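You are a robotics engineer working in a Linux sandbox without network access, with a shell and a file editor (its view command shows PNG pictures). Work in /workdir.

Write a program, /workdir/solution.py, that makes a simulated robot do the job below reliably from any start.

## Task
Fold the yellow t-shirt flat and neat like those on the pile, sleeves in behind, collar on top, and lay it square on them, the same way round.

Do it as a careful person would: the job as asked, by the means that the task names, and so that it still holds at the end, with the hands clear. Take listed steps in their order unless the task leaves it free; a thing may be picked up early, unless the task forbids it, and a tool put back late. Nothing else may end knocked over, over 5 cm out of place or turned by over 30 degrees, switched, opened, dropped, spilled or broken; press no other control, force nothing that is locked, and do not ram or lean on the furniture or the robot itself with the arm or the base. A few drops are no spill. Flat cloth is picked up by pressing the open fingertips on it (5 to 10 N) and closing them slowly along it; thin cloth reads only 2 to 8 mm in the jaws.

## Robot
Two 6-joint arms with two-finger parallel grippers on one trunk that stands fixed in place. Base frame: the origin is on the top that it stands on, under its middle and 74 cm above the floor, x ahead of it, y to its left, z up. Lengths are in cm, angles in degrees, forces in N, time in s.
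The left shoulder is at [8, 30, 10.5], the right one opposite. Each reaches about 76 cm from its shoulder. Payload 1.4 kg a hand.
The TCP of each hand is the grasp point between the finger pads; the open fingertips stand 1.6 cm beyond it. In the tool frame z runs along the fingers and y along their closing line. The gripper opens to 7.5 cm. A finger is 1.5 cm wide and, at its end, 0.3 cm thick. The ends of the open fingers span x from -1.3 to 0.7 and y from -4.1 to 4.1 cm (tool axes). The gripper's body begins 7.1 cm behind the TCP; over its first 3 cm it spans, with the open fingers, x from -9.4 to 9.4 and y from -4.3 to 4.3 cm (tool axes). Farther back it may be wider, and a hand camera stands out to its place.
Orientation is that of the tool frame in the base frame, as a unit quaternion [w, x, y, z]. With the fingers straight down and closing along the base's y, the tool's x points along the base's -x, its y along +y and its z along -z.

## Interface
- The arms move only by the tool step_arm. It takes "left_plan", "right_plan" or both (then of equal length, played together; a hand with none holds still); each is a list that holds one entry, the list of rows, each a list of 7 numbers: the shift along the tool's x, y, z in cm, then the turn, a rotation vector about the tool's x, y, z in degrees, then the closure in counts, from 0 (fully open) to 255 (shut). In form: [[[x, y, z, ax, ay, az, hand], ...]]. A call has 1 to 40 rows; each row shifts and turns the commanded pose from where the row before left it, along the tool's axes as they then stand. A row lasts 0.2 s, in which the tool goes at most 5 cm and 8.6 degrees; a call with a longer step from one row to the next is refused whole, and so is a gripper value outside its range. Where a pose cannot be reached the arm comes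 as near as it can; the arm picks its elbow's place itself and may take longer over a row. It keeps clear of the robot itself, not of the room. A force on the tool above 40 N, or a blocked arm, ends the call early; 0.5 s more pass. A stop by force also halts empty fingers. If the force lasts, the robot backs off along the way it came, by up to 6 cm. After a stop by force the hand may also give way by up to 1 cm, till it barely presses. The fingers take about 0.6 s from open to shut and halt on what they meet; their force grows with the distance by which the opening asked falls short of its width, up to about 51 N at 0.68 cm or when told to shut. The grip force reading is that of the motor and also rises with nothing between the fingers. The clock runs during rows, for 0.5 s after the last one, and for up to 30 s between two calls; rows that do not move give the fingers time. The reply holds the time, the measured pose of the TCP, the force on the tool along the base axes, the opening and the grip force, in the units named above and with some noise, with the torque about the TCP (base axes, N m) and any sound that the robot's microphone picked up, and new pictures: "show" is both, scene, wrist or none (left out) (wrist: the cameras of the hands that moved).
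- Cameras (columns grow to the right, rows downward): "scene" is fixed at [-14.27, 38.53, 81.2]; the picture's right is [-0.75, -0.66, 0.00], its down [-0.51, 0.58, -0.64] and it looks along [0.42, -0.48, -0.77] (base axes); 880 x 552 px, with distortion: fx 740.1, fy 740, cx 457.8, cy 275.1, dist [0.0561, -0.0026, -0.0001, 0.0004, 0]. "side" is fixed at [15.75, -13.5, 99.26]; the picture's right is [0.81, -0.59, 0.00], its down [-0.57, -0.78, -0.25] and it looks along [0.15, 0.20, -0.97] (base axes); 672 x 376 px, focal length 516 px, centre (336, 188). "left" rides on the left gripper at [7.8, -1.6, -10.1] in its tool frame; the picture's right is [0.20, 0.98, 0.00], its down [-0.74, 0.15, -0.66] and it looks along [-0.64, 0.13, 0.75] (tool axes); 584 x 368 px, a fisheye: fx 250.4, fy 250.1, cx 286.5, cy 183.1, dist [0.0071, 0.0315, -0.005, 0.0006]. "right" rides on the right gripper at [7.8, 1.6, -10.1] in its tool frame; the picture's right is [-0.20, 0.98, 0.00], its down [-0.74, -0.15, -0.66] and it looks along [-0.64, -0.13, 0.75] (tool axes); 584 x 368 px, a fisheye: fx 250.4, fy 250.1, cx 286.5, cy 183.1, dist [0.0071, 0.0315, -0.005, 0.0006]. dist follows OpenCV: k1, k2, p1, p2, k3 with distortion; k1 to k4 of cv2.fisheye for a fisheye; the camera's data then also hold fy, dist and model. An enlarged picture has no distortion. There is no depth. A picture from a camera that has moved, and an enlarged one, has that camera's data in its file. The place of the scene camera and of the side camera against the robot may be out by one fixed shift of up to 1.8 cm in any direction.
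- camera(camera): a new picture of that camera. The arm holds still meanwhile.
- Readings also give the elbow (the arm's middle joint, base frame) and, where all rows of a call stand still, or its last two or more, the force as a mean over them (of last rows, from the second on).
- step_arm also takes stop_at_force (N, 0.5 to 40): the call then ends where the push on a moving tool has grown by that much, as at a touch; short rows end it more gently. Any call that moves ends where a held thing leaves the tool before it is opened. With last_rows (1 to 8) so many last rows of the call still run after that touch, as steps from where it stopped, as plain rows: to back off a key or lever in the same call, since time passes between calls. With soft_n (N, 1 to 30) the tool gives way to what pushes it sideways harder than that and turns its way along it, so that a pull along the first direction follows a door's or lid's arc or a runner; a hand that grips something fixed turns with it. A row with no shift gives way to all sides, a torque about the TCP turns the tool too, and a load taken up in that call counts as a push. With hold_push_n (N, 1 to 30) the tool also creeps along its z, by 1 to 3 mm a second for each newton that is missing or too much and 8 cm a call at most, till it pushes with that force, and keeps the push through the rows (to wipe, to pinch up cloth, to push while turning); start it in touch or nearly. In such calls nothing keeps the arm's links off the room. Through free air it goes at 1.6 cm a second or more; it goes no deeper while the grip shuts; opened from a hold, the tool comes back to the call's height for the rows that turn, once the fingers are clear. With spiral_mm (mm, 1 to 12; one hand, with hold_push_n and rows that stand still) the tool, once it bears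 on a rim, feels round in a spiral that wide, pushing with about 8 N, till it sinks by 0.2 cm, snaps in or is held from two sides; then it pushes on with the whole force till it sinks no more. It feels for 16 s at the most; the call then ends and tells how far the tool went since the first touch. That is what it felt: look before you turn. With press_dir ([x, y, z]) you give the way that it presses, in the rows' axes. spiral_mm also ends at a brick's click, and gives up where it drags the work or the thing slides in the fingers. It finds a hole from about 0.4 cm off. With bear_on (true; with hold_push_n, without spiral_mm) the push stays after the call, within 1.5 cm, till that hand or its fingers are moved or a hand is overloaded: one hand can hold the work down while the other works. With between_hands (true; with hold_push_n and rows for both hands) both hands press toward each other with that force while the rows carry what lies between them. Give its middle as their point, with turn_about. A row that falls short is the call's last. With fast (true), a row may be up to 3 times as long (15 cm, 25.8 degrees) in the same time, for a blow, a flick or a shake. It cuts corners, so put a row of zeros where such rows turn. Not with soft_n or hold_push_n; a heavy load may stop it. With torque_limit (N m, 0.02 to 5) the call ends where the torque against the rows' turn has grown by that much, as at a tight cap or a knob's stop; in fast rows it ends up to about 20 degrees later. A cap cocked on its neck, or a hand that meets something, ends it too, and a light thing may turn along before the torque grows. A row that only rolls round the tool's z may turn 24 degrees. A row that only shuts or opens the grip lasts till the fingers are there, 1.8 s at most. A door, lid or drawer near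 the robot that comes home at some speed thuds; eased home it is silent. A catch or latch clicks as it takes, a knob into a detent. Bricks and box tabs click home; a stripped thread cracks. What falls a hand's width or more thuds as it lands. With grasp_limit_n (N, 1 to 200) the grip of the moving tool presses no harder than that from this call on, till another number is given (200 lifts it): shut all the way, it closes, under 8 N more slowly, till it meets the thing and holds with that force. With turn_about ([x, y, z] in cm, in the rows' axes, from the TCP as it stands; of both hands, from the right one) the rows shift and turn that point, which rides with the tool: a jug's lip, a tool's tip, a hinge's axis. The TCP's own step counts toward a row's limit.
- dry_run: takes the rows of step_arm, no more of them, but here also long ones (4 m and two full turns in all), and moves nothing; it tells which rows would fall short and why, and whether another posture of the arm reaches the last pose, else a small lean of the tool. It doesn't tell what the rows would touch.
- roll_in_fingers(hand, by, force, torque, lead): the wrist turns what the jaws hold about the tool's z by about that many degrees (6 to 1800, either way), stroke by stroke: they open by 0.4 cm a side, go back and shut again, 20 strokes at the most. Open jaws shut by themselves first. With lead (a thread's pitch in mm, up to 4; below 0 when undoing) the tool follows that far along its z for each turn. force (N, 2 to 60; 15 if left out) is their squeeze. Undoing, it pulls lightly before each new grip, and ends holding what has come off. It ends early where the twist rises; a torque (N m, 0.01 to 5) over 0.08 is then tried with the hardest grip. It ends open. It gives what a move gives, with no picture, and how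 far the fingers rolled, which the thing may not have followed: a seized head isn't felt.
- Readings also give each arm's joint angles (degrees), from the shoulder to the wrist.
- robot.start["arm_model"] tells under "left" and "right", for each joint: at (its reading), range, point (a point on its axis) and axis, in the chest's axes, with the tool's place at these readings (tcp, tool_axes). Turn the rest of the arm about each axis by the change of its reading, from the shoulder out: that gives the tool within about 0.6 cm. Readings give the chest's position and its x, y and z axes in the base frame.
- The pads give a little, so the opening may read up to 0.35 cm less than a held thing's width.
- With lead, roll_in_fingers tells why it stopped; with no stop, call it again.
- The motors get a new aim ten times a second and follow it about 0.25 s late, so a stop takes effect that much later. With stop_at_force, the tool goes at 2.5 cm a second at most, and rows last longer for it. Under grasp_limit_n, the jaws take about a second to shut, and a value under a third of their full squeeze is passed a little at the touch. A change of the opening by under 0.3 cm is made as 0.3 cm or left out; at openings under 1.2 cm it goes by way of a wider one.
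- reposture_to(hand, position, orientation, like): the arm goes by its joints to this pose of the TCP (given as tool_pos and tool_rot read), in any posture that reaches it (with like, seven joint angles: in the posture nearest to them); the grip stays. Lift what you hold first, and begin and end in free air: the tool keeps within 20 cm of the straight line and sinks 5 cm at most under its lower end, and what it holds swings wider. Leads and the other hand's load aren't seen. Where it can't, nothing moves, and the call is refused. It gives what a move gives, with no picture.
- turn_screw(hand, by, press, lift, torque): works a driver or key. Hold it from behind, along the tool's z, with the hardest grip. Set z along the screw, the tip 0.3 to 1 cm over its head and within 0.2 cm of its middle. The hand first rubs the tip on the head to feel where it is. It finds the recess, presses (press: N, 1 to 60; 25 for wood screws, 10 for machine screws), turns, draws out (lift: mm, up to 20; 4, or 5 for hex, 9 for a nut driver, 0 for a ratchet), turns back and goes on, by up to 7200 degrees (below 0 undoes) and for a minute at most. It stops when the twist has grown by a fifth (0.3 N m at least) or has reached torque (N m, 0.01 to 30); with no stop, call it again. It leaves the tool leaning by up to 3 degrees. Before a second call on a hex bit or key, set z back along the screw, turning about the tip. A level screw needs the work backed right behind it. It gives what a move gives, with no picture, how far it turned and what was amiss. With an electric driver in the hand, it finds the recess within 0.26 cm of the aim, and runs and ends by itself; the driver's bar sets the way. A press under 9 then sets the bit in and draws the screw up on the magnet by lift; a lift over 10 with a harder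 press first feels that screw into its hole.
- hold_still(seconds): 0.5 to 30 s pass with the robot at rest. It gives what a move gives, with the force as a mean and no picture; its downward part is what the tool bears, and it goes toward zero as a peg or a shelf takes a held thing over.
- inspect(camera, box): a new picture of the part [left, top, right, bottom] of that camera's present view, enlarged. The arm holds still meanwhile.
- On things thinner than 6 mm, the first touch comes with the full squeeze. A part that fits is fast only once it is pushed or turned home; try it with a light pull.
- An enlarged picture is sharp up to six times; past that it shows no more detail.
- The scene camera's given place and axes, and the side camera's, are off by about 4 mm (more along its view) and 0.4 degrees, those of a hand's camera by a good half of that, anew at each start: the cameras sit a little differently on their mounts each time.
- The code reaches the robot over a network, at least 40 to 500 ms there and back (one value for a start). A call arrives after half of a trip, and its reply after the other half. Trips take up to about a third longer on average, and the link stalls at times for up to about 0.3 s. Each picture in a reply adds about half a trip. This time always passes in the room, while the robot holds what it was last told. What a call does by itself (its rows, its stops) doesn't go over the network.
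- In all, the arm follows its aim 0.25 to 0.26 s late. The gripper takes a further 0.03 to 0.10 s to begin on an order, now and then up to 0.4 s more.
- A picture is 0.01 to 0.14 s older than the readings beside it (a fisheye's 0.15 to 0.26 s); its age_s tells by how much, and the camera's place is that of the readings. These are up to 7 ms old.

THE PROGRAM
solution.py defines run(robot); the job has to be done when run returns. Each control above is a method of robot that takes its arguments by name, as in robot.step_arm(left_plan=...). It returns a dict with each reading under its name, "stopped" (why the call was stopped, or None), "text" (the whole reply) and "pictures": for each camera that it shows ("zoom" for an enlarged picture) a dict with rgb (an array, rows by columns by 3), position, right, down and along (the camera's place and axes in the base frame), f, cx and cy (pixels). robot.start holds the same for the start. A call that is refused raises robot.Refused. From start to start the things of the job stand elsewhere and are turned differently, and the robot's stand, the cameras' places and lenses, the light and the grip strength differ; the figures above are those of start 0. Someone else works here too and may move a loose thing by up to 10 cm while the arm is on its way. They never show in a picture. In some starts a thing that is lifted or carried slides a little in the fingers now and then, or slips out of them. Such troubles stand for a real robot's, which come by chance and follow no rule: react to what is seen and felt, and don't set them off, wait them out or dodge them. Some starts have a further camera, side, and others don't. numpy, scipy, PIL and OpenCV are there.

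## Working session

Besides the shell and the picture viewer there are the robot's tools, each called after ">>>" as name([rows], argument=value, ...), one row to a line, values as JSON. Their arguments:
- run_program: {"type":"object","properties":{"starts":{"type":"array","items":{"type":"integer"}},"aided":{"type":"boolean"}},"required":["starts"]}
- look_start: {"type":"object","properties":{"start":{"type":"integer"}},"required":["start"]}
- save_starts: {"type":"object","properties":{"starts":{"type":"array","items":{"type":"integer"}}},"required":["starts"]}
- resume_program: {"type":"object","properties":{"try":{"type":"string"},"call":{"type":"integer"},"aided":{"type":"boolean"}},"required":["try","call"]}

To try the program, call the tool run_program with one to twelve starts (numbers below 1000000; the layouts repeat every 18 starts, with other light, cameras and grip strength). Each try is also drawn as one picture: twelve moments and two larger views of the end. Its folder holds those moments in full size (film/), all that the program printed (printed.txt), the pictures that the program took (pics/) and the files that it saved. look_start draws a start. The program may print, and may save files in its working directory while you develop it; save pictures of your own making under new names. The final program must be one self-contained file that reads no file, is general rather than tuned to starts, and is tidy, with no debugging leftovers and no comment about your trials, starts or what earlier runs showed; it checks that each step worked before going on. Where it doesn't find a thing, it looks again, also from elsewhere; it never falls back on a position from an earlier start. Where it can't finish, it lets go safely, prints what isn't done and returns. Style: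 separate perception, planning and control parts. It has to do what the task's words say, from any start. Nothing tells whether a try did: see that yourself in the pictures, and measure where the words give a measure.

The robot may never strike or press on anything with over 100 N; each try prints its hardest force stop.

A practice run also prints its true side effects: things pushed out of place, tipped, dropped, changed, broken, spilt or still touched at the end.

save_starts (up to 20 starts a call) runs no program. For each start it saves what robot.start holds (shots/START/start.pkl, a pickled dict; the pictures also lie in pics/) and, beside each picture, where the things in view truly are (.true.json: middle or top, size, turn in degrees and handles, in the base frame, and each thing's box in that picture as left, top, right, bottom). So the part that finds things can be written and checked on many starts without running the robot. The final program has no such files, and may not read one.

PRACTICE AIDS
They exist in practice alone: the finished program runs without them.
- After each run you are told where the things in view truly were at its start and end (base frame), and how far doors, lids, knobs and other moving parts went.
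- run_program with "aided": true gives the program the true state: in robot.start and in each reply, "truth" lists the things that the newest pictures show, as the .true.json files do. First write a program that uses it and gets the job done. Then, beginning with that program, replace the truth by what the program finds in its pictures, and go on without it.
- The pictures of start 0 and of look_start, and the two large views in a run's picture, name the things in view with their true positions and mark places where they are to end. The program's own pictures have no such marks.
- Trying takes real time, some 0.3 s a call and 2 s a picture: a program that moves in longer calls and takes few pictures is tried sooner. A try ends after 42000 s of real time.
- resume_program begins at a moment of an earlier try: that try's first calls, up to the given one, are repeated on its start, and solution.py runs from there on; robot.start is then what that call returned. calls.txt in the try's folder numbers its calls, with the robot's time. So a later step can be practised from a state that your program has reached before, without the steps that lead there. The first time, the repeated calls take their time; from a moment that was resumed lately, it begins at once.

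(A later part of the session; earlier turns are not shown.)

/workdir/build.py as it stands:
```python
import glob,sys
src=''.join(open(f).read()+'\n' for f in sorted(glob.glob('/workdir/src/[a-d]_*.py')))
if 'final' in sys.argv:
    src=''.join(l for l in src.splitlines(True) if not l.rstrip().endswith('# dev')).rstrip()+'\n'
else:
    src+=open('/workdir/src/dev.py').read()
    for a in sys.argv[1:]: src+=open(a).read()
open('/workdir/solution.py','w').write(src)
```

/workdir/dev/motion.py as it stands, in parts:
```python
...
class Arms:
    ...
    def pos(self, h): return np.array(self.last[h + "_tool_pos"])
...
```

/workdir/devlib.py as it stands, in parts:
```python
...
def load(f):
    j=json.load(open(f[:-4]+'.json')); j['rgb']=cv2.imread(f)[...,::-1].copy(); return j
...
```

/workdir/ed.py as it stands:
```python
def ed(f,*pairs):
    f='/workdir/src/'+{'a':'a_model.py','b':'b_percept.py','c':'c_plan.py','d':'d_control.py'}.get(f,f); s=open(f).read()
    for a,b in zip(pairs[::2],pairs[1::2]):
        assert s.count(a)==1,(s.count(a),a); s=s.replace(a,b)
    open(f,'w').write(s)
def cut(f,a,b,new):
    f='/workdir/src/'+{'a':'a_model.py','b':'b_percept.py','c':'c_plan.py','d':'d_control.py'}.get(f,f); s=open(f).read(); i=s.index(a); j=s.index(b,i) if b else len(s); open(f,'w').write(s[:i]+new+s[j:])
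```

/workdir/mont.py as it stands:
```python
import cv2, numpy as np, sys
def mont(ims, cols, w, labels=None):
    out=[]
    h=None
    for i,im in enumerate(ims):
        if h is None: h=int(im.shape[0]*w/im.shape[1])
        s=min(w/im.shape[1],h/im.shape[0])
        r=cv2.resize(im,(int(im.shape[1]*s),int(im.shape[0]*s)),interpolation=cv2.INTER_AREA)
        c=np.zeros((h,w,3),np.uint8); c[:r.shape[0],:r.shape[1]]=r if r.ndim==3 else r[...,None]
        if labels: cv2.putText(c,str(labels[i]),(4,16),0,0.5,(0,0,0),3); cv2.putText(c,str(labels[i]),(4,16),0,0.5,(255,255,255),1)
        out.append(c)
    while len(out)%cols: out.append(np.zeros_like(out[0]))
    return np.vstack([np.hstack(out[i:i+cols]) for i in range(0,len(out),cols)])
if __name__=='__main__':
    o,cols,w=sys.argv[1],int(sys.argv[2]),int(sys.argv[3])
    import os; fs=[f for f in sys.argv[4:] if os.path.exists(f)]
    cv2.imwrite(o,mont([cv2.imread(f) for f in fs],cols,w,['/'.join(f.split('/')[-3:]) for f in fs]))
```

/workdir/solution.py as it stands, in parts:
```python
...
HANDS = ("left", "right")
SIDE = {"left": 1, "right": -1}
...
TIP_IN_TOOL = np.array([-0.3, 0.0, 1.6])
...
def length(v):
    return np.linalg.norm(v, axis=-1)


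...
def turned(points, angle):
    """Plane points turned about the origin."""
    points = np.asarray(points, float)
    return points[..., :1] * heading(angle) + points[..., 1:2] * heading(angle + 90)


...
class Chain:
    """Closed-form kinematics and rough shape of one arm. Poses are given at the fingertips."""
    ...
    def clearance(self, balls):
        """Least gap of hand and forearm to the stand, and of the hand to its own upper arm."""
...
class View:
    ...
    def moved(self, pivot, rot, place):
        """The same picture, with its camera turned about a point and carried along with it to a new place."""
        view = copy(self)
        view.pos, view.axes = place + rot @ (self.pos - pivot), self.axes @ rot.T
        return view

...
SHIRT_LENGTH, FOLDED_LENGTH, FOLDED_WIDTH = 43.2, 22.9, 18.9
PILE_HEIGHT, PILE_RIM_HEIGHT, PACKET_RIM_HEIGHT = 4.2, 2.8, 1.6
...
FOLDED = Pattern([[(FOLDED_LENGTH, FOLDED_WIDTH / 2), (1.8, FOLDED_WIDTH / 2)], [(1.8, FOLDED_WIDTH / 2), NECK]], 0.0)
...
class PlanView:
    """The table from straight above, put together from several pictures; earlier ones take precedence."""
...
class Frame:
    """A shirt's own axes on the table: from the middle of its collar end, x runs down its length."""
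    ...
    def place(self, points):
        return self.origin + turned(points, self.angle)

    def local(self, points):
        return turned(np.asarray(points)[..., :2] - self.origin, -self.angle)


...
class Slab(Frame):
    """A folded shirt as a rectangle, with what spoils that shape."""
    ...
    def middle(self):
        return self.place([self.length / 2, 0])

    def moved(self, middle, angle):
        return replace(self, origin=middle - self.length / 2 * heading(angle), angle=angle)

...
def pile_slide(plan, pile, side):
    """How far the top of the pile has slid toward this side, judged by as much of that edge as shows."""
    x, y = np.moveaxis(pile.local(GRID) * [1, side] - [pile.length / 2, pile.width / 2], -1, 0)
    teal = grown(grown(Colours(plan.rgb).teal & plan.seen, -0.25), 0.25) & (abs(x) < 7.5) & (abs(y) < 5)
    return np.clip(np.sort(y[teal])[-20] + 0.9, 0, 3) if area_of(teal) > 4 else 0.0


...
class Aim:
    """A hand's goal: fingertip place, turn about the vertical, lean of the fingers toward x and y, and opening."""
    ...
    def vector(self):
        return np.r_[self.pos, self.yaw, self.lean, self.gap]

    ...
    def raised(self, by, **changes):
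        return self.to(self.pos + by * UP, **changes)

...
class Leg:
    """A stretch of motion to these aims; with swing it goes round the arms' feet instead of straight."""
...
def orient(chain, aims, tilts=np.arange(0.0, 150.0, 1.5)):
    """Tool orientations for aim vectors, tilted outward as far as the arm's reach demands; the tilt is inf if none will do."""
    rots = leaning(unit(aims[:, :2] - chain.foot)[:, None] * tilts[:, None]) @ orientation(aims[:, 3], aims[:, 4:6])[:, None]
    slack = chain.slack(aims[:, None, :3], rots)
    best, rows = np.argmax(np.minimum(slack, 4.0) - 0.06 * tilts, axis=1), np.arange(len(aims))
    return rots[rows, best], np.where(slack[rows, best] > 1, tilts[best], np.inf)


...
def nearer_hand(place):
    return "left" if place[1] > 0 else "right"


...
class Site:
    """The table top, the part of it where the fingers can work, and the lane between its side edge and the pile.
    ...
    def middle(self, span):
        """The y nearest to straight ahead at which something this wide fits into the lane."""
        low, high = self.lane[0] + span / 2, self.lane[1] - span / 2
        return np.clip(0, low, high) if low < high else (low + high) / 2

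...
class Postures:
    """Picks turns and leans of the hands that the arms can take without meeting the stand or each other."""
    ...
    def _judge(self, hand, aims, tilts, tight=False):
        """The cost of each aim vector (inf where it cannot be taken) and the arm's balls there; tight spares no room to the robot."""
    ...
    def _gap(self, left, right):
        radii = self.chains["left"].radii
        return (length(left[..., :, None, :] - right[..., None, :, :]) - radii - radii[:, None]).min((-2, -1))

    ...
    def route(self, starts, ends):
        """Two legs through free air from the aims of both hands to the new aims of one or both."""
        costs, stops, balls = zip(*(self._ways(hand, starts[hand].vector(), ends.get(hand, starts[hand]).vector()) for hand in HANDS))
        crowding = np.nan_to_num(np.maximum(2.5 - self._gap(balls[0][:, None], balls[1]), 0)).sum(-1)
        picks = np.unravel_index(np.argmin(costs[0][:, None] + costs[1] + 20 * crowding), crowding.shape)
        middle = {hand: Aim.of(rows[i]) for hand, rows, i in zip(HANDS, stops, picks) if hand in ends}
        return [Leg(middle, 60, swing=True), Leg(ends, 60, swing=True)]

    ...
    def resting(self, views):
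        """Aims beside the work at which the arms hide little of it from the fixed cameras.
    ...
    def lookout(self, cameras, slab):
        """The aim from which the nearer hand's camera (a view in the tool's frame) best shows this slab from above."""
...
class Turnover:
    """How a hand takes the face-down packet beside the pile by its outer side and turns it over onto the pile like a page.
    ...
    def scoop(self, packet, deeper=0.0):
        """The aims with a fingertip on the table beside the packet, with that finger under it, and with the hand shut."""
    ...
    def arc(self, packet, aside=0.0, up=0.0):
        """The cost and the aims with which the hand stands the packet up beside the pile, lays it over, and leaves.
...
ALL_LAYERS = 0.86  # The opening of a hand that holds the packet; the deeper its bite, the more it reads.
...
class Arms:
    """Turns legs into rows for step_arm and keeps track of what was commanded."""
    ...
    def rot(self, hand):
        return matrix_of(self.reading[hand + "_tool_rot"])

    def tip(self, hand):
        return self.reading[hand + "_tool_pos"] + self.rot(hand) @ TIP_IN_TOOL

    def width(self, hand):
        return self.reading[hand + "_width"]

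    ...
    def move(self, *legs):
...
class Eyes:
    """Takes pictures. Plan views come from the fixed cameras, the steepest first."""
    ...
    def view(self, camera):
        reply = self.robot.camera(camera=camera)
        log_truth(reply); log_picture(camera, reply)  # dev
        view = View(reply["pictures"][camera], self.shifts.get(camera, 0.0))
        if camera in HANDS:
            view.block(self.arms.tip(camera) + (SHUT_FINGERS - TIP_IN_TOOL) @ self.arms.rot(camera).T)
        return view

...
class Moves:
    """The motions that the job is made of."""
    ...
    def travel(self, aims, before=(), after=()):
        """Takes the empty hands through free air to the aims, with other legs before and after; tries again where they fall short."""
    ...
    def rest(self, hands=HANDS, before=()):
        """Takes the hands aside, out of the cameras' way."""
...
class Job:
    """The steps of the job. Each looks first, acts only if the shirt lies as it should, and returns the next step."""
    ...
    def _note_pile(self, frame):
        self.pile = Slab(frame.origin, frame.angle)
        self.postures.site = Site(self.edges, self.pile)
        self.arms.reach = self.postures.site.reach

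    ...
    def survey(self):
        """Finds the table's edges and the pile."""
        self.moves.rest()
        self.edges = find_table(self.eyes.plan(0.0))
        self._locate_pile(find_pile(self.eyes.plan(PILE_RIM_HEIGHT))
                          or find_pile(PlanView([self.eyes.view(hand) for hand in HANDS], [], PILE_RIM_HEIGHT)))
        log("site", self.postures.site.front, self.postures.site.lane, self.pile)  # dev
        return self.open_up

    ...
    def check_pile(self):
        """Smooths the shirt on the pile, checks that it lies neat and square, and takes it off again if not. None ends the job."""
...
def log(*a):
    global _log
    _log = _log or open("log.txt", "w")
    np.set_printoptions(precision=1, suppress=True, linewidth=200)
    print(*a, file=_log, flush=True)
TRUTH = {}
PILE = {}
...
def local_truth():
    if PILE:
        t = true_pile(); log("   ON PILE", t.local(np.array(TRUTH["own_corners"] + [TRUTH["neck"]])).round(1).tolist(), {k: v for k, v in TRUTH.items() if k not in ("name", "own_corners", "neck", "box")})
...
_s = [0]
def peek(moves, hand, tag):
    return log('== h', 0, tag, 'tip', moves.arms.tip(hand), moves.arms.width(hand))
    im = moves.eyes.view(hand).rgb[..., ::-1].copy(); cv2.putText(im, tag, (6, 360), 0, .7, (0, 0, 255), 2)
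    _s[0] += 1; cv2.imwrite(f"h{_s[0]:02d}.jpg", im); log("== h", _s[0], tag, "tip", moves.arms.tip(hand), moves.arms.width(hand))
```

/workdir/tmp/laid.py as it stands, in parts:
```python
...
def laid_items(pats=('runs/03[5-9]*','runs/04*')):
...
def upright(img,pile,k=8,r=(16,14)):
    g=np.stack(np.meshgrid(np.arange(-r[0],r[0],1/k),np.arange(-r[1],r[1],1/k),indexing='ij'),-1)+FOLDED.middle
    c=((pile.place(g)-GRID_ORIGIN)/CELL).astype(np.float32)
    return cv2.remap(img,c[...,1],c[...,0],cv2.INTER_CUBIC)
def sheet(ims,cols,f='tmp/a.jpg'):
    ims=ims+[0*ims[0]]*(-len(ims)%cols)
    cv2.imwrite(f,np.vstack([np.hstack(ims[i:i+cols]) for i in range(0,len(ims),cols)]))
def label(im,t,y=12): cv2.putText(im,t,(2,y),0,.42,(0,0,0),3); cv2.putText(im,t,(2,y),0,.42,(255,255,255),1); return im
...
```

```bash
cd /workdir && grep -l "def first_step" -r --include=*.py . | grep -v "^./runs" | xargs ls -lt | head -8; f=$(grep -l "def first_step" -r --include=*.py . | grep -v -E "runs|src|solution" | xargs ls -t | head -1); cat $f; grep -n -E "^site|NOTE (packet|flanks|correction)|== s1[4-9]" runs/060_start459/log.txt | head -20 | cut -c1-300; awk '/NOTE berth \[-0.2 -0.2\]/{f=1} f{print; n++} n>42{exit}' runs/060_start459/log.txt | cut -c1-200; awk '$0~/^ *(9[0-9]|1[0-2][0-9])\b/' runs/060_start459/calls.txt | cut -c1-100 | head -50
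```

```text
-rw-r--r-- 1 agent agent   5120 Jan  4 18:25 ./tmp/src_060/dev.py
-rw-r--r-- 1 agent agent 118644 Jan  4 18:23 ./solution.py
-rw-r--r-- 1 agent agent   5120 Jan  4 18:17 ./tmp/src_059/dev.py
-rw-r--r-- 1 agent agent   5120 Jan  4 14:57 ./src/dev.py
-rw-r--r-- 1 agent agent   5034 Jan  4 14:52 ./tmp/src_ctx19/dev.py
-rw-r--r-- 1 agent agent   5034 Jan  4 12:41 ./tmp/src_ctx18/dev.py
-rw-r--r-- 1 agent agent   5034 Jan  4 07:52 ./tmp/src_ctx17/dev.py
-rw-r--r-- 1 agent agent   5178 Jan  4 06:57 ./tmp/src_ctx16/dev.py

def first_step(job):
    job.survey(); job.direction = 90.0 if start_number() % 2 else -90.0
    return job.fold_far_side
23:NOTE correction [ 1.8  1.9 -0.5  1.5 -0.6  2.4]
24:NOTE flanks {'left': inf, 'right': np.float64(80.3)} -81.0 -28.75
28:site 55.0 (np.float64(-32.0), np.float64(32.0)) Slab(origin=array([ 17.6, -54.9]), angle=np.float64(184.6978738636044), length=22.9, width=18.9, taper=0.0, skew=0.0, overhang=0.0, fill=1.0, collar=0.0)
227:== s14 packet []
232:== s15 pile 51 0.72 []
237:== s16 pile []
238:NOTE correction [0.6 1.8 1.5 1.1 1.  1.6]
239:NOTE flanks {'left': inf, 'right': np.float64(80.3)} -81.75 -31.5
260:== s17 close []
276:== s18 close []
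280:NOTE packet [np.float64(34.73220650003241), np.float64(-30.993109322337855), np.float64(187.6085867283563), np.float64(22.262916604413945), np.float64(17.85564899007027), 1]
313:== s19 laid [-1.4 -1.6] -1 P45 []
596:NOTE correction [0.3 0.3 0.5 0.1 0.8 2.6]
597:NOTE flanks {'left': inf, 'right': np.float64(80.3)} -81.5 -28.0
638:NOTE packet [np.float64(33.900441564311826), np.float64(-32.66724828501362), np.float64(-172.37254138941523), np.float64(22.16589970876167), np.float64(19.067288244585328), 1]
942:NOTE correction [1.2 0.5 0.6 0.2 0.2 2.5]
943:NOTE flanks {'left': inf, 'right': np.float64(80.3)} -81.5 -28.75
984:NOTE packet [np.float64(34.92659743678545), np.float64(-33.476311391743046), np.float64(186.33885605629237), np.float64(21.986140428655332), np.float64(17.755186134882806), 1]
1326:NOTE correction [ 0.7  0.1  1.3 -0.2  0.9  2.4]
1327:NOTE flanks {'left': inf, 'right': np.float64(80.3)} -81.5 -20.0
NOTE berth [-0.2 -0.2] 1.6510616086661685
t=211.9 rows 9 sim 3.3 real 2 
    right aim [ 23.1 -23.7   5.7   7.6   6.  -44.6   7.5] err [-0.3 -0.2  0.4] w 7.47 F [-1.3, -0.9, 0.3]
NOTE packet [np.float64(34.73220650003241), np.float64(-30.993109322337855), np.float64(187.6085867283563), np.float64(22.262916604413945), np.float64(17.85564899007027), 1]
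== h 0 before tip [ 22.8 -23.9   6.1] 7.47
t=213.5 rows 4 sim 1.6 real 2 
    right aim [ 23.1 -23.7   4.1   7.6   6.  -44.6   7.5] err [0.1 0.2 0.6] w 7.47 F [-0.8, 0.6, 0.5]
t=214.7 rows 2 sim 1.2 real 1 
    right aim [ 23.1 -23.7   3.5   7.6   6.  -44.6   7.5] err [0.1 0.2 0.6] w 7.47 F [0.0, 1.7, 1.6]
t=215.9 rows 2 sim 1.2 real 1 
    right aim [ 23.1 -23.7   2.9   7.6   6.  -44.6   7.5] err [0.1 0.2 0.7] w 7.47 F [-0.5, 0.0, 1.3]
t=217.2 rows 2 sim 1.3 real 1 
    right aim [ 23.1 -23.7   2.3   7.6   6.  -44.6   7.5] err [0.1 0.2 0.7] w 7.47 F [-0.6, -0.3, 1.9]
t=218.4 rows 2 sim 1.2 real 1 
    right aim [ 23.1 -23.7   1.7   7.6   6.  -44.6   7.5] err [0.1 0.2 1.2] w 7.44 F [0.0, 2.3, 6.2]
t=219.7 rows 2 sim 1.3 real 1 
    right aim [ 23.1 -23.7   1.1   7.6   6.  -44.6   7.5] err [0.1 0.2 1.7] w 7.44 F [1.0, 4.2, 11.0]
NOTE z0 0.3483079562893326
t=223.8 rows 16 sim 4.1 real 54 
    right aim [ 23.8 -29.1   2.    7.6   6.  -44.6   0. ] err [-0.2 -0.4  0.2] w 0.81 F [-1.6, -3.3, -1.0]
== h 0 shut tip [ 23.6 -29.5   2.2] 0.81
t=230.3 rows 27 sim 6.5 real 195 
    right aim [  6.4 -52.2  10.4   6.   -1.    9.9   0. ] err [-0.4  0.1 -0.1] w 0.74 F [-0.9, 2.3, -2.8]
== h 0 stands tip [  6.  -52.1  10.3] 0.74
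t=232.1 rows 5 sim 1.8 real 65 
    right aim [  7.2 -59.9   6.2   6.   -1.6  14.9   0. ] err [-0.2  1.3  0.5] w 0.74 F [-0.3, 4.7, 0.6]
== h 0 down tip [  7.  -58.6   6.8] 0.74
      picture 39 right t=None
NOTE slide 1.6538990331311747
t=236.1 rows 12 sim 4.0 real 91 
    right aim [  8.3 -70.5  13.    6.    0.5  -5.    3. ] err [ 0.3 -0.1 -0.8] w 2.96 F [-0.3, 0.5, -1.5]
STEP check_pile 236.1
t=239.8 rows 14 sim 3.7 real 5 
    right aim [  10.1  -55.    35.7 -179.5    0.   -45.     0. ] err [-0.1  0.4  0.2] w 0.0 F [0.3, -0.5, 1.6]
      picture 40 right t=None
   slab [ 18.9 -54.6] 185.1 laid [-1.4 -1.6] -1 P45 22.4x19.8 tp-1.0 sk4.6 ov1.6 f0.90 c-2.6
== s19 laid [-1.4 -1.6] -1 P45 []
NOTE edges [-1.3 -2.4  0.  -0.7] creases 10.75 flaw 1.86
== h 0 laid tip [ 10.  -54.6  35.9] 0.0
t=249.6 rows 40 sim 9.8 real 84 
    right aim [ -1.8 -70.3  12.5 -84.    0.    0.    4.5] err [ 0.9  3.3 -5. ] w 4.51 F [1.2, 3.2, -1.1]
t=251.0 rows 3 sim 1.4 real 10 
    right aim [ -1.8 -70.3  12.5 -84.    0.    0.    4.5] err [-0.2 -0.9  0.9] w 4.51 F [0.5, 5.1, -1.5]
```

```bash
cd /workdir && cat > tmp/l9.py <<'EOF'
exec(open('tmp/laid.py').read())
ims=[];last=None
ds=[d for d in sorted(glob.glob('runs/04[5-9]*')+glob.glob('runs/05*')) if int(d.split('start')[1].split('_')[0])%18==9]
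for n,p,pile,tr in laid_items(ds):
    k=int(n.split('s')[-1]); key=n.split('s')[0]
    if last!=(key,k-1): ims.append(label(upright(p.rgb[...,::-1].copy(),pile),n))
    last=(key,k)
sheet(ims,8)
EOF
python tmp/l9.py; for d in 053_start351 056_start369 057_start405 058_start405 059_start441; do echo $d; grep -E "NOTE (turnover|z0|slide|shallow)| shut tip" runs/$d/log.txt | tr '\n' ' '; echo; done
```

```text
053_start351
NOTE turnover (-1, 45, 10, np.float64(-18.0)) NOTE z0 0.37426560680615567 == h 2 shut tip [ 22.7 -29.3   2.2] 0.87 
056_start369

057_start405

058_start405
NOTE turnover (-1, 45, 10, np.float64(-18.0)) NOTE z0 0.3987715853735046 NOTE shallow 0.7 == h 2 shut tip [ 22.4 -30.7   2.2] 0.85 NOTE slide 0.0 
059_start441
NOTE turnover (-1, 45, 10, np.float64(-18.0)) NOTE z0 0.4135272025566817 == h 0 shut tip [ 22.5 -29.6   2.3] 0.78 NOTE slide 0.7045221511131384 NOTE turnover (-1, 45, 10, np.float64(-18.0)) NOTE z0 0.4062385389659438 == h 0 shut tip [ 23.3 -30.5   2.3] 0.78 NOTE slide 1.8637652811955614 
```

View /workdir/tmp/a.jpg

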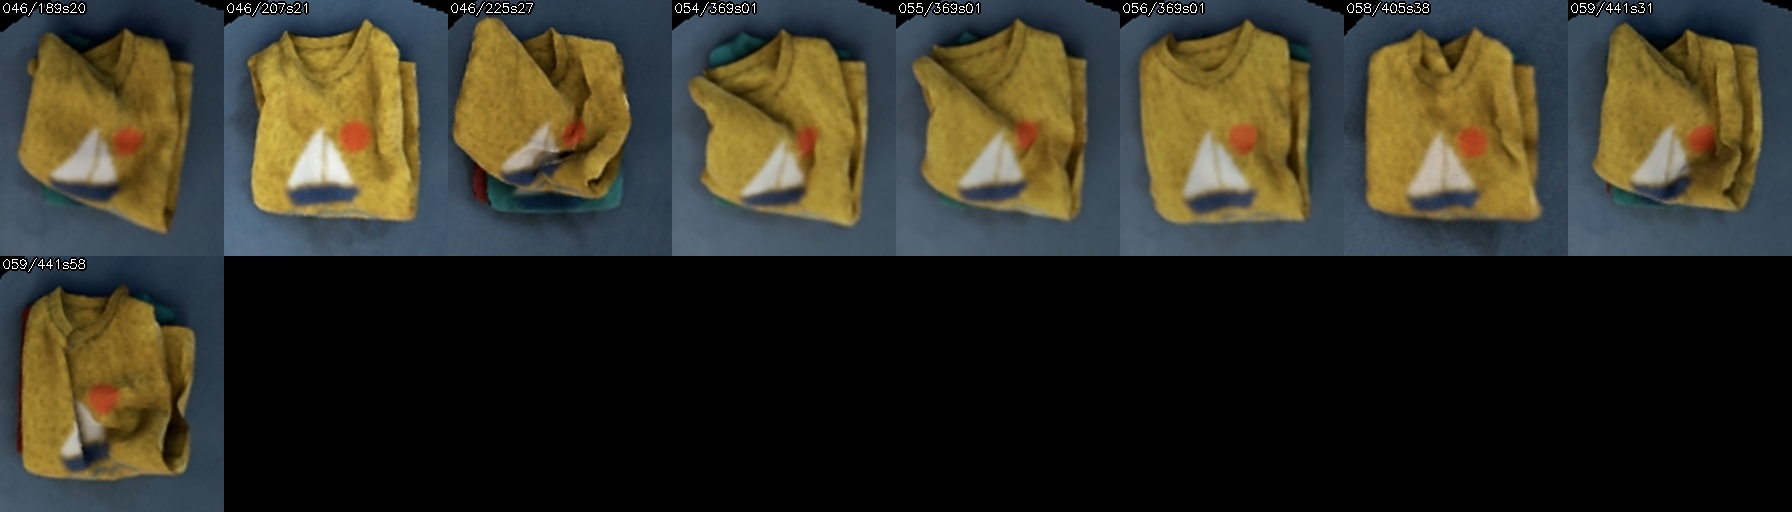

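```bash
cd /workdir && head -3 runs/060_start459/calls.txt; grep -n -E "\b(223\.8|219\.7|230\.3)" runs/060_start459/calls.txt | cut -c1-160; grep -l "def first_step" tmp/*.py *.py 2>/dev/null | xargs ls -t | head -5; tail -45 runs/056_start369/solution.py 2>/dev/null; ls runs/056_start369; python mont.py tmp/a.jpg 2 760 runs/060_start459/pics/000_scene.png runs/060_start459/pics/000_side.png
```

```text
1 0.4 s camera
2 0.9 s camera
3 1.4 s camera
110:110 219.7 s step_arm
111:111 223.8 s step_arm
112:112 230.3 s step_arm
solution.py
    turnover = Turnover(postures, pile, hand, -postures.site.open_side(), *CASE["turnover"])
    packet = Slab(np.array(CASE["packet"][:2]), *CASE["packet"][2:])
    for h, a in ((hand, Aim.of(np.array(CASE["aim"]))), (other, Aim(np.array([31.0, SIDE[other] * 42.0, 14.0]), SIDE[other] * -10.0, gap=4.5))):
        R = orient(arms.chains[h], a.vector()[None])[0][0]; arms.aim[h], arms.sent[h] = a, (a.pos - R @ TIP_IN_TOOL, R)
    PILE.update(CASE["truth"]); log("      truth pile", PILE["centre"], PILE["yaw"])
    return arms, eyes, postures, moves, turnover, packet, hand, pile
CASE = dict(pile=(3.4, 56.0, 338.9), edges=(44.75, -80, 80), turnover=(1, 45, 0, 16.5), packet=(12.166, 28.505, -21.055, 21.448, 19.41),
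            aim=(17.8, 16.1, 1.05, -21.1, 16.2, 42.0, 7.5), up=0.2, truth=dict(centre=[14.0, 50.5, 3.1], yaw=65.0))
def run(robot):
    arms, eyes, postures, moves, T, packet, hand, pile = setup(robot)
    outside, inside, shut = T.scoop(packet); up = CASE["up"]
    arms.move(Leg({hand: outside.raised(up)}, 4), Leg({hand: inside.raised(up)}, 6), Leg({hand: inside.raised(up)}), Leg({hand: shut}, seconds=0.8), Leg({hand: shut}))
    x = pile.local(shut.pos)[0] - pile.length / 2; xe = x + pile.length / 2 - pile.local(packet.middle())[0]
    for group in stops(x, xe):
        cost, aims = T._eased(group, np.arange(0, 4.5, 0.75), tight=True); log("cost", cost)
        arms.move(*(Leg({hand: aim}, 11) for aim in aims)); peek(moves, hand, "stands")
    *_, lay, leave = T.arc(packet, 1.0)
    arms.move(*(Leg({hand: aim}, 11) for aim in lay[min(LAY, 2):])); peek(moves, hand, "down")
    arms.move(*(Leg({hand: aim}, 11, 0.6) for aim in leave))
    cam = {hand: eyes.view(hand).moved(arms.tip(hand), arms.rot(hand).T, 0.0)}
    moves.travel(postures.lookout(cam, pile)); peek(moves, hand, "laid"); log("x laid "); local_truth()
_t = Slab(np.zeros(2), 0).moved(np.array([7.5, -55.1]), 185.0); _q = _t.moved(_t.place(FOLDED.middle + [1.2, 0.4]), 186.8)
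CASE = dict(pile=(*_q.origin, 186.8), edges=(54.75, -77.0, 39.5), turnover=(-1, 45, 0, -19.5), packet=(34.793, -30.651, 187.1, 22.846, 18.458),
            aim=(22.6, -23.0, 1.07, 7.1, 5.6, -44.7, 7.5), up=0.39, truth=dict(centre=[7.5, -55.1, 3.1], yaw=-85.0), correction=[2.8, 2.2, 1.8, 1.1, -0.8, 1.6])
def run(robot):
    arms, eyes, postures, moves, T, packet, hand, pile = setup(robot)
    outside, inside, shut = T.scoop(packet); up = CASE["up"]
    arms.move(Leg({hand: outside.raised(up)}, 4), Leg({hand: inside.raised(up)}, 6), Leg({hand: inside.raised(up)}), Leg({hand: shut}, seconds=0.8), Leg({hand: shut}))
    _, rise, lay, leave = T.arc(packet)
    for aims in (rise[:4], rise[4:7], rise[7:] + lay):
        arms.move(*(Leg({hand: aim}, 11) for aim in aims)); peek(moves, hand, "stands")
    arms.move(*(Leg({hand: aim}, 11, 0.6) for aim in leave))
    job = Job.__new__(Job); job.arms, job.eyes, job.postures, job.moves, job.edges, job.pile = arms, eyes, postures, moves, CASE["edges"], pile
    job.lookout = postures.lookout({hand: eyes.view(hand).moved(arms.tip(hand), arms.rot(hand).T, 0.0)}, pile)
    job.correction = np.array(CASE.get("correction", [-3.9, -2.6, 0.5, -2.6, 2.2, 1.5])); job.repeats = job.fetches = job.steps_left = 0
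    try:
        while job.check_pile(): job.repeats += 1
    except Unfinished as e: print(e)
def _rise(self, x, y, end):
    first, slide, on = (x, y + 3, 6.0, 22), end - x, np.sign(end - x)
    stops = [(end + on * max(over, -0.8 * abs(slide)), *stop, 0, on * tilt) for over, *stop, tilt in PAST]
    return self._eased([first, (x, *SECOND), *stops], np.arange(0, 4.5, 0.75), (0, 10 * on), tight=True)
Turnover._rise = _rise
SECOND = (-14.5, 10.7, 0)
PAST = [(-15, -13.5, 11.7, 0, 10), (-6, -13.0, 11.7, 0, 10), (3, -13.0, 11.7, 0, 10), (1, -12.5, 11.7, 0, 0), (1, -8.5, 11.6, -20, 0), (0, -3.5, 10.4, -35, 0)]
calls.txt
film
film.png
h01.jpg
h02.jpg
h03.jpg
h04.jpg
h05.jpg
log.txt
pics
printed.txt
s01.jpg
s01.npz
s02.jpg
s02.npz
solution.py
```

View /workdir/tmp/a.jpg

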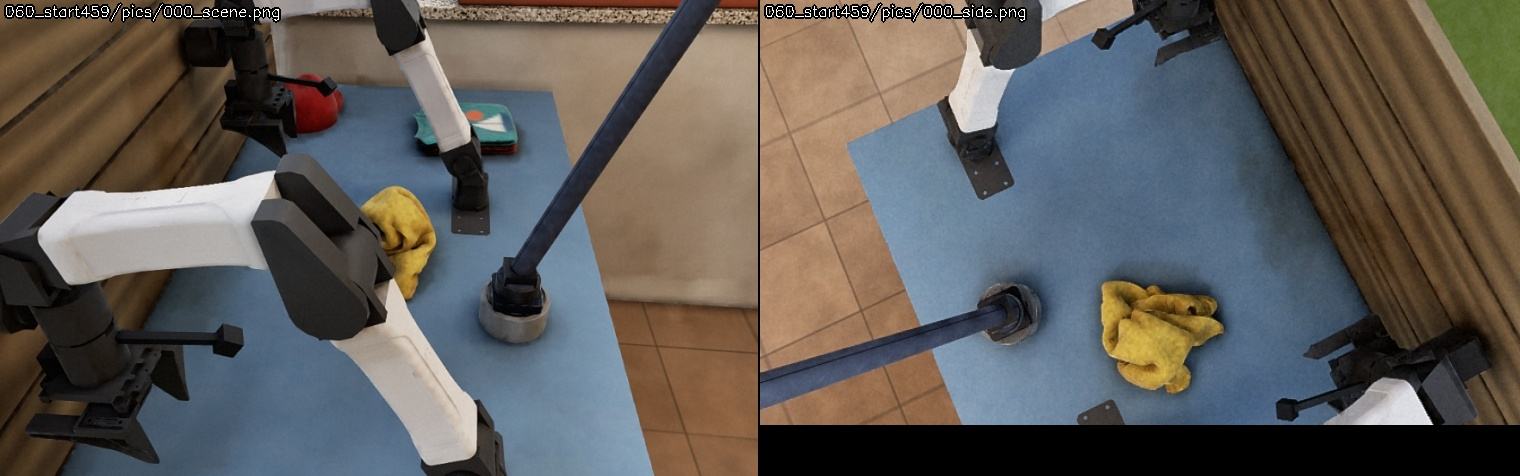

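```bash
cd /workdir && cat > tmp/e61.py <<'EOF'
from ed import *
ed('d', '''        log("site", self.postures''', '''        self.moves.resting = self.postures.resting(self.eyes.fixed)
        self.moves.rest()
        log("NOTE resting", [aim.pos for aim in self.moves.resting.values()])  # dev
        log("site", self.postures''',
'''        """Finds the table's edges and the pile."""''', '''        """Finds the table's edges, the pile, and where the hands can best wait."""''')
ed('c', '''        return [Leg(middle, 60, swing=True), Leg(ends, 60, swing=True)]''',
'''        speed = 25 if any(length(aim.pos[:2] - self.chains[hand].foot) < 18 for hand, aim in ends.items()) else 60
        return [Leg(middle, 60, swing=True), Leg(ends, speed, swing=True)]''',
'''        """Two legs through free air from the aims of both hands to the new aims of one or both."""''',
'''        """Two legs through free air from the aims of both hands to the new aims of one or both; slow where they end near an arm's foot."""''')
EOF
python tmp/e61.py
cat > tmp/h9.py <<'EOF'

def setup(robot):
    arms = Arms(robot); eyes = Eyes.__new__(Eyes); eyes.robot, eyes.arms, eyes.shifts = robot, arms, {}
    packet = Slab(np.array(CASE["packet"][:2]), *CASE["packet"][2:5]); way = CASE["packet"][5]
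    angle = packet.angle - CASE["berth"][2]; mid = packet.middle() - turned(CASE["berth"][:2], angle)
    pile = Slab(np.zeros(2), 0).moved(mid - turned([CASE["turnover"][3], -way * ((FOLDED_WIDTH + packet.width) / 2 + 2.8)], angle), angle)
    postures = Postures(arms.chains, Site(CASE["edges"], pile)); arms.reach = postures.site.reach
    moves = Moves.__new__(Moves); moves.arms, moves.eyes, moves.postures, moves.released = arms, eyes, postures, []
    moves.resting = {h: Aim(np.array([31.2, SIDE[h] * 42.3, 14.0]), SIDE[h] * -10.0, gap=4.5) for h in HANDS}
    hand = nearer_hand(pile.middle()); other = [h for h in HANDS if h != hand][0]
    T = Turnover(postures, pile, hand, way, *CASE["turnover"])
    for h, a in ((hand, T.scoop(packet, CASE.get("deeper", 0))[-1]), (other, moves.resting[other])):
        R = orient(arms.chains[h], a.vector()[None])[0][0]; arms.aim[h], arms.sent[h] = a, (a.pos - R @ TIP_IN_TOOL, R)
        log("start", h, a.vector(), arms.tip(h) - a.pos); assert length(arms.tip(h) - a.pos) < 2
    PILE.update(CASE["truth"]); log("      truth pile", PILE["centre"], PILE["yaw"], "believed", pile.middle(), pile.angle)
    return arms, eyes, postures, moves, T, packet, hand, other, pile
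def snap(moves, hand, tag):
    im = moves.eyes.view(hand).rgb[..., ::-1].copy(); cv2.putText(im, tag, (6, 360), 0, .7, (0, 0, 255), 2)
    _s[0] += 1; cv2.imwrite(f"h{_s[0]:02d}.jpg", im); local_truth() if TRUTH else None
def run(robot):
    arms, eyes, postures, moves, T, packet, hand, other, pile = setup(robot)
    aside = -T.way * np.clip(11 * (arms.width(hand) - ALL_LAYERS), -1.6, 1.2); arc = partial(T.arc, packet, up=CASE["up"])
    _, rise, lay, leave = arc(aside)
    for a in rise + lay: log("   stop", pile.local(a.pos) - FOLDED.middle, a.vector())
    if WATCH:
        for i, aim in enumerate(rise):
            arms.move(Leg({hand: aim}, 11))
            if i == 1: moves.travel({other: CASE["watch"]})
            if i >= 1: snap(moves, other, f"stop {i}"); snap(moves, hand, f"stop {i}")
    else:
        arms.move(*(Leg({hand: aim}, 11) for aim in rise))
    arms.move(*(Leg({hand: aim}, 11) for aim in lay))
    slide = T.way * pile_slide(PlanView([eyes.view(hand)], [], PILE_RIM_HEIGHT), pile, T.way); log("NOTE slide", slide)
    *_, lay, leave = arc(aside + slide)
    arms.move(Leg({hand: lay[-1].raised(0.3 * abs(slide))}, 6), *(Leg({hand: aim}, 11, 0.6) for aim in leave))
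    job = Job.__new__(Job); job.arms, job.eyes, job.postures, job.moves, job.edges = arms, eyes, postures, moves, CASE["edges"]
    job.lookout = postures.lookout({hand: eyes.view(hand).moved(arms.tip(hand), arms.rot(hand).T, 0.0)}, pile)
    job._note_pile(Frame(pile.place([0, slide]), pile.angle))
    job.correction = np.array(CASE["correction"]); job.repeats = job.fetches = job.steps_left = 0
    if not STROKES: job.repeats = 9
    try:
        while job.check_pile(): job.repeats += 1
    except Unfinished as e: print(e)
L9 = dict(edges=(55.0, -79.5, 39.5), truth=dict(centre=[7.5, -55.1, 3.1], yaw=-85.0), watch=Aim(np.array([30.0, -14.0, 10.0]), -125.0, (-12.0, -18.0)))
CASES = {"459a": dict(L9, turnover=(-1, 45, 0, -19.5), packet=(34.732, -30.993, 187.609, 22.263, 17.856, 1), berth=(-0.2, -0.2, 1.651), up=0.15, correction=[0.6, 1.8, 1.5, 1.1, 1.0, 1.6])}
EOF
cat > tmp/v.py <<'EOF'
CASE, WATCH, STROKES = CASES["459a"], True, False
EOF
python build.py tmp/h9.py tmp/v.py && cat > tmp/dry9.py <<'EOF'
import pickle,sys
exec(open('solution.py').read())
np.set_printoptions(precision=1,suppress=True,linewidth=200)
st=pickle.load(open('shots/459/start.pkl','rb'))
ch={h:Chain(h,st['arm_model'][h],np.array(st['chest position'])) for h in HANDS}
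packet = Slab(np.array(CASE["packet"][:2]), *CASE["packet"][2:5]); way = CASE["packet"][5]
angle = packet.angle - CASE["berth"][2]; mid = packet.middle() - turned(CASE["berth"][:2], angle)
pile = Slab(np.zeros(2), 0).moved(mid - turned([CASE["turnover"][3], -way * ((FOLDED_WIDTH + packet.width) / 2 + 2.8)], angle), angle)
P = Postures(ch, Site(CASE["edges"], pile)); hand=nearer_hand(pile.middle()); other=[h for h in HANDS if h!=hand][0]
T = Turnover(P, pile, hand, way, *CASE["turnover"]); print(pile.middle(),pile.angle,T.scoop(packet)[-1].vector())
c,rise,lay,leave=T.arc(packet,0.5,0.15); print(c)
cw,bw=P._judge(other,CASE['watch'].vector()[None],np.arange(0.,61,3)); print('watch',cw)
for a in rise+lay:
    s,b=P._judge(hand,a.vector()[None],np.arange(0.,61,3),True)
    print(pile.local(a.pos)-FOLDED.middle,a.vector(),s,'room',ch[hand].clearance(b),'gap',P._gap(b[0],bw[0]).round(1),'tilt',orient(ch[hand],a.vector()[None])[1])
EOF
python tmp/dry9.py
```

```text
[  6.3 -55.8] 185.958 [ 23.8 -29.1   2.    7.6   6.  -44.6   0. ]
6.45
watch [1.8]
[-20.2 -21.7] [ 24.1 -32.1   6.    6.    7.  -66.6   0. ] [0.] room [4.] gap -3.9 tilt [0.]
[-20.2 -14.5] [ 24.9 -39.3  10.7   6.    0.   -0.    0. ] [0.] room [6.2] gap 14.4 tilt [0.]
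[-15.5 -13.5] [ 20.3 -40.7  11.7   6.   -9.9  -1.    0. ] [0.] room [5.8] gap 16.2 tilt [0.]
[ -6.5 -13.3] [ 11.4 -41.9  11.7   5.5  -9.4  -6.    0. ] [0.] room [5.5] gap 20.2 tilt [0.]
[  2.5 -13.3] [  2.4 -42.8  11.7   5.5  -9.4  -6.    0. ] [10.9] room [3.7] gap 19.1 tilt [1.5]
[  0.5 -12.5] [  4.5 -43.4  11.7   6.    0.5  -5.    0. ] [3.6] room [5.3] gap 17.8 tilt [0.]
[ 0.5 -8.5] [  4.9 -47.4  11.6   6.    0.   -0.    0. ] [2.2] room [8.3] gap 18.8 tilt [0.]
[-0.5 -3.5] [  6.4 -52.2  10.4   6.   -1.    9.9   0. ] [0.] room [12.3] gap 21.7 tilt [0.]
[-0.5  1.1] [  6.9 -56.8   8.    6.   -1.6  14.9   0. ] [0.] room [14.7] gap 22.9 tilt [0.]
[-0.5  4.1] [  7.2 -59.8   6.2   6.   -1.6  14.9   0. ] [0.] room [16.1] gap 23.0 tilt [0.]
```

>>> resume_program(try="060_start459", call=111, aided=true)

```text
start 459: the program ran to its end; ended at 256 s after 29 calls; force stops 0; side effects: none; picture: runs/062_start459/film.png
truly, at the start (base frame, cm): yellow t-shirt middle [20.6, -13.6, 3.6], its own corners (two of the hem, then the upper outer ends) [[19.7, -14.2, 2.4], [20.0, -15.0, 0.1], [23.8, -10.1, 0.1], [19.3, -23.8, 0.1]], the middle of its top edge [26.7, -17.2, 0.5], 18% lying open; sun cap middle [43.0, -64.0, 4.7], turned -20.0 degrees; folded teal t-shirt middle [7.5, -55.1, 3.1], turned -85.0 degrees; folded red t-shirt middle [7.7, -55.7, 1.0], turned -88.0 degrees
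truly, at the end (base frame, cm): yellow t-shirt middle [7.0, -53.5, 5.7], its own corners (two of the hem, then the upper outer ends) [[14.6, -43.3, 2.5], [15.6, -55.5, 5.2], [8.5, -48.9, 5.1], [9.5, -57.8, 5.8]], the middle of its top edge [17.7, -51.3, 4.3], 26% lying open; folded teal t-shirt middle [7.5, -55.4, 3.1], turned -85.0 degrees; folded red t-shirt middle [7.7, -55.7, 1.0], turned -88.0 degrees
the shirt lies on the pile, but not neat and square
```

```bash
cd /workdir; d=$(ls -d runs/06[1-9]* | tail -1); echo $d; grep -E "ON PILE|slab|edges|slide|err" $d/log.txt | cut -c1-200; python mont.py tmp/a.jpg 4 480 $d/h*.jpg $d/s01.jpg
```

```text
runs/062_start459
    right aim [ 24.1 -32.1   6.    6.    7.  -66.6   0. ] err [-0.5  0.3 -0.7] w 0.81 F [-1.4, -2.8, 0.7]
    right aim [ 24.9 -39.3  10.7   6.    0.   -0.    0. ] err [-0.2 -0.6 -0. ] w 0.74 F [-1.7, 1.5, -2.0]
    left aim [  30.  -14.   10. -125.  -12.  -18.    0.] err [-0.8 -0.   0.4] w 0.0 F [-4.5, 3.8, -2.4]
   ON PILE [[-15.9, -15.4], [-14.9, -14.7], [-8.7, -12.5], [-8.7, -14.5], [-16.7, -18.7]] {'centre': [24.3, -39.4, 5.7], 'corners': [[35.1, -41.3, 0.8], [31.2, -30.3, 6.9], [15.8, -36.9, 7.1], [16.1, 
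   ON PILE [[-15.9, -15.4], [-14.9, -14.7], [-8.7, -12.5], [-8.7, -14.5], [-16.7, -18.7]] {'centre': [24.3, -39.4, 5.7], 'corners': [[35.1, -41.3, 0.8], [31.2, -30.3, 6.9], [15.8, -36.9, 7.1], [16.1, 
    right aim [ 20.3 -40.7  11.7   6.   -9.9  -1.    0. ] err [ 0.3  0.4 -0.2] w 0.74 F [-0.7, 2.2, -0.1]
   ON PILE [[-11.9, -17.8], [-10.7, -14.0], [-5.5, -13.6], [-4.5, -13.9], [-13.0, -18.4]] {'centre': [20.8, -39.9, 6.3], 'corners': [[31.3, -38.9, 1.1], [27.2, -31.1, 7.2], [14.4, -35.0, 12.4], [15.6,
   ON PILE [[-11.8, -17.8], [-10.7, -14.0], [-5.5, -13.6], [-4.5, -13.9], [-12.9, -18.3]] {'centre': [20.8, -39.9, 6.3], 'corners': [[31.3, -38.9, 1.1], [27.2, -31.2, 7.2], [14.4, -35.0, 12.4], [15.6,
    right aim [ 11.4 -41.9  11.7   5.5  -9.4  -6.    0. ] err [0.5 0.2 0.2] w 0.74 F [1.3, 0.4, 1.3]
   ON PILE [[-4.2, -20.4], [-2.0, -13.6], [2.8, -16.2], [4.1, -13.2], [-4.8, -17.3]] {'centre': [13.0, -40.3, 6.7], 'corners': [[22.4, -36.8, 4.6], [21.5, -31.1, 1.7], [4.8, -37.9, 11.5], [7.2, -45.6,
   ON PILE [[-4.2, -20.4], [-2.0, -13.6], [2.8, -16.2], [4.1, -13.2], [-4.8, -17.3]] {'centre': [13.0, -40.3, 6.7], 'corners': [[22.4, -36.8, 4.6], [21.5, -31.1, 1.7], [4.8, -37.9, 11.5], [7.2, -45.6,
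    right aim [  2.4 -42.8  11.7   5.5  -9.4  -6.    0. ] err [-0.  -0.2  0.4] w 0.74 F [1.3, 0.4, 0.3]
   ON PILE [[2.8, -13.8], [7.5, -10.7], [10.0, -12.8], [13.4, -12.7], [4.8, -11.5]] {'centre': [4.5, -42.4, 6.8], 'corners': [[15.3, -38.3, 2.0], [-3.7, -37.8, 11.6], [-2.8, -45.4, 6.0], [15.5, -43.0,
   ON PILE [[2.8, -13.8], [7.5, -10.7], [10.0, -12.8], [13.4, -12.7], [4.8, -11.5]] {'centre': [4.5, -42.4, 6.8], 'corners': [[15.3, -38.3, 2.0], [-3.7, -37.8, 11.6], [-2.8, -45.4, 6.0], [15.5, -43.0,
    right aim [  4.5 -43.4  11.7   6.    0.5  -5.    0. ] err [-0.6  0.2 -0.1] w 0.74 F [0.9, 1.7, -1.7]
   ON PILE [[2.2, -14.0], [5.4, -11.7], [9.6, -12.8], [11.6, -12.5], [3.7, -13.8]] {'centre': [5.5, -42.3, 6.3], 'corners': [[16.5, -41.8, 1.1], [16.3, -38.2, 0.4], [-2.0, -37.7, 11.1], [-2.7, -45.3, 
   ON PILE [[2.2, -14.0], [5.4, -11.8], [9.6, -12.8], [11.6, -12.5], [3.7, -13.8]] {'centre': [5.5, -42.3, 6.3], 'corners': [[16.5, -41.8, 1.1], [16.3, -38.2, 0.4], [-1.9, -37.7, 11.1], [-2.7, -45.3, 
    right aim [  4.9 -47.4  11.6   6.    0.   -0.    0. ] err [-0.3  0.5 -0.2] w 0.74 F [0.7, 2.2, -2.3]
   ON PILE [[2.0, -13.6], [5.0, -8.7], [9.7, -12.8], [11.4, -8.7], [3.0, -12.1]] {'centre': [5.7, -44.3, 6.4], 'corners': [[17.2, -42.3, 0.9], [15.6, -37.9, 0.9], [-2.2, -42.4, 6.5], [-2.4, -47.0, 5.1
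   ON PILE [[2.0, -13.6], [5.0, -8.5], [9.7, -12.8], [11.4, -8.6], [2.9, -11.9]] {'centre': [5.8, -44.4, 6.5], 'corners': [[17.3, -42.4, 1.0], [15.6, -38.0, 0.9], [-2.2, -42.5, 6.6], [-2.4, -47.1, 5.2
    right aim [  6.4 -52.2  10.4   6.   -1.    9.9   0. ] err [-0.5  0.2 -0.1] w 0.74 F [-1.4, 1.9, -2.0]
   ON PILE [[2.4, -12.4], [4.2, -4.6], [9.9, -11.0], [10.6, -3.7], [1.5, -7.9]] {'centre': [6.3, -47.4, 6.6], 'corners': [[14.4, -51.8, 8.8], [15.6, -40.1, 1.8], [-2.1, -45.5, 5.3], [0.9, -52.1, 9.4]]
   ON PILE [[2.4, -12.4], [4.2, -4.6], [9.9, -11.0], [10.6, -3.7], [1.5, -7.9]] {'centre': [6.3, -47.4, 6.6], 'corners': [[14.4, -51.8, 8.8], [15.6, -40.1, 1.8], [-2.1, -45.5, 5.3], [0.9, -52.1, 9.4]]
    right aim [  7.2 -59.9   6.2   6.   -1.6  14.9   0. ] err [-0.2  1.2  0.5] w 0.74 F [-0.1, 3.5, 0.6]
NOTE slide 0.1057737775557982
    right aim [  8.2 -68.9  13.    6.    0.5  -5.    3. ] err [ 0.2  0.4 -0.4] w 2.96 F [0.6, 0.2, -0.2]
    right aim [   9.   -53.2   35.7 -164.3   15.   -45.     0. ] err [-0.3 -0.2  0.3] w 0.0 F [-0.1, -1.1, 1.4]
   slab [ 18.6 -52.1] 186.5 laid [-1.6 -2.4] 1 P47 21.9x20.0 tp-1.1 sk4.8 ov1.7 f0.91 c-2.2
   ON PILE [[3.3, -11.4], [3.4, 0.8], [9.9, -6.4], [9.7, 2.6], [0.9, -3.2]] {'centre': [7.0, -53.5, 5.7], 'corners': [[16.4, -62.3, 5.3], [16.4, -43.6, 4.9], [-0.5, -46.0, 4.1], [-1.8, -62.1, 8.1]], '
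NOTE edges [-1.4 -3.6 -0.4 -1.4] creases 14.8125 flaw 2.12
```

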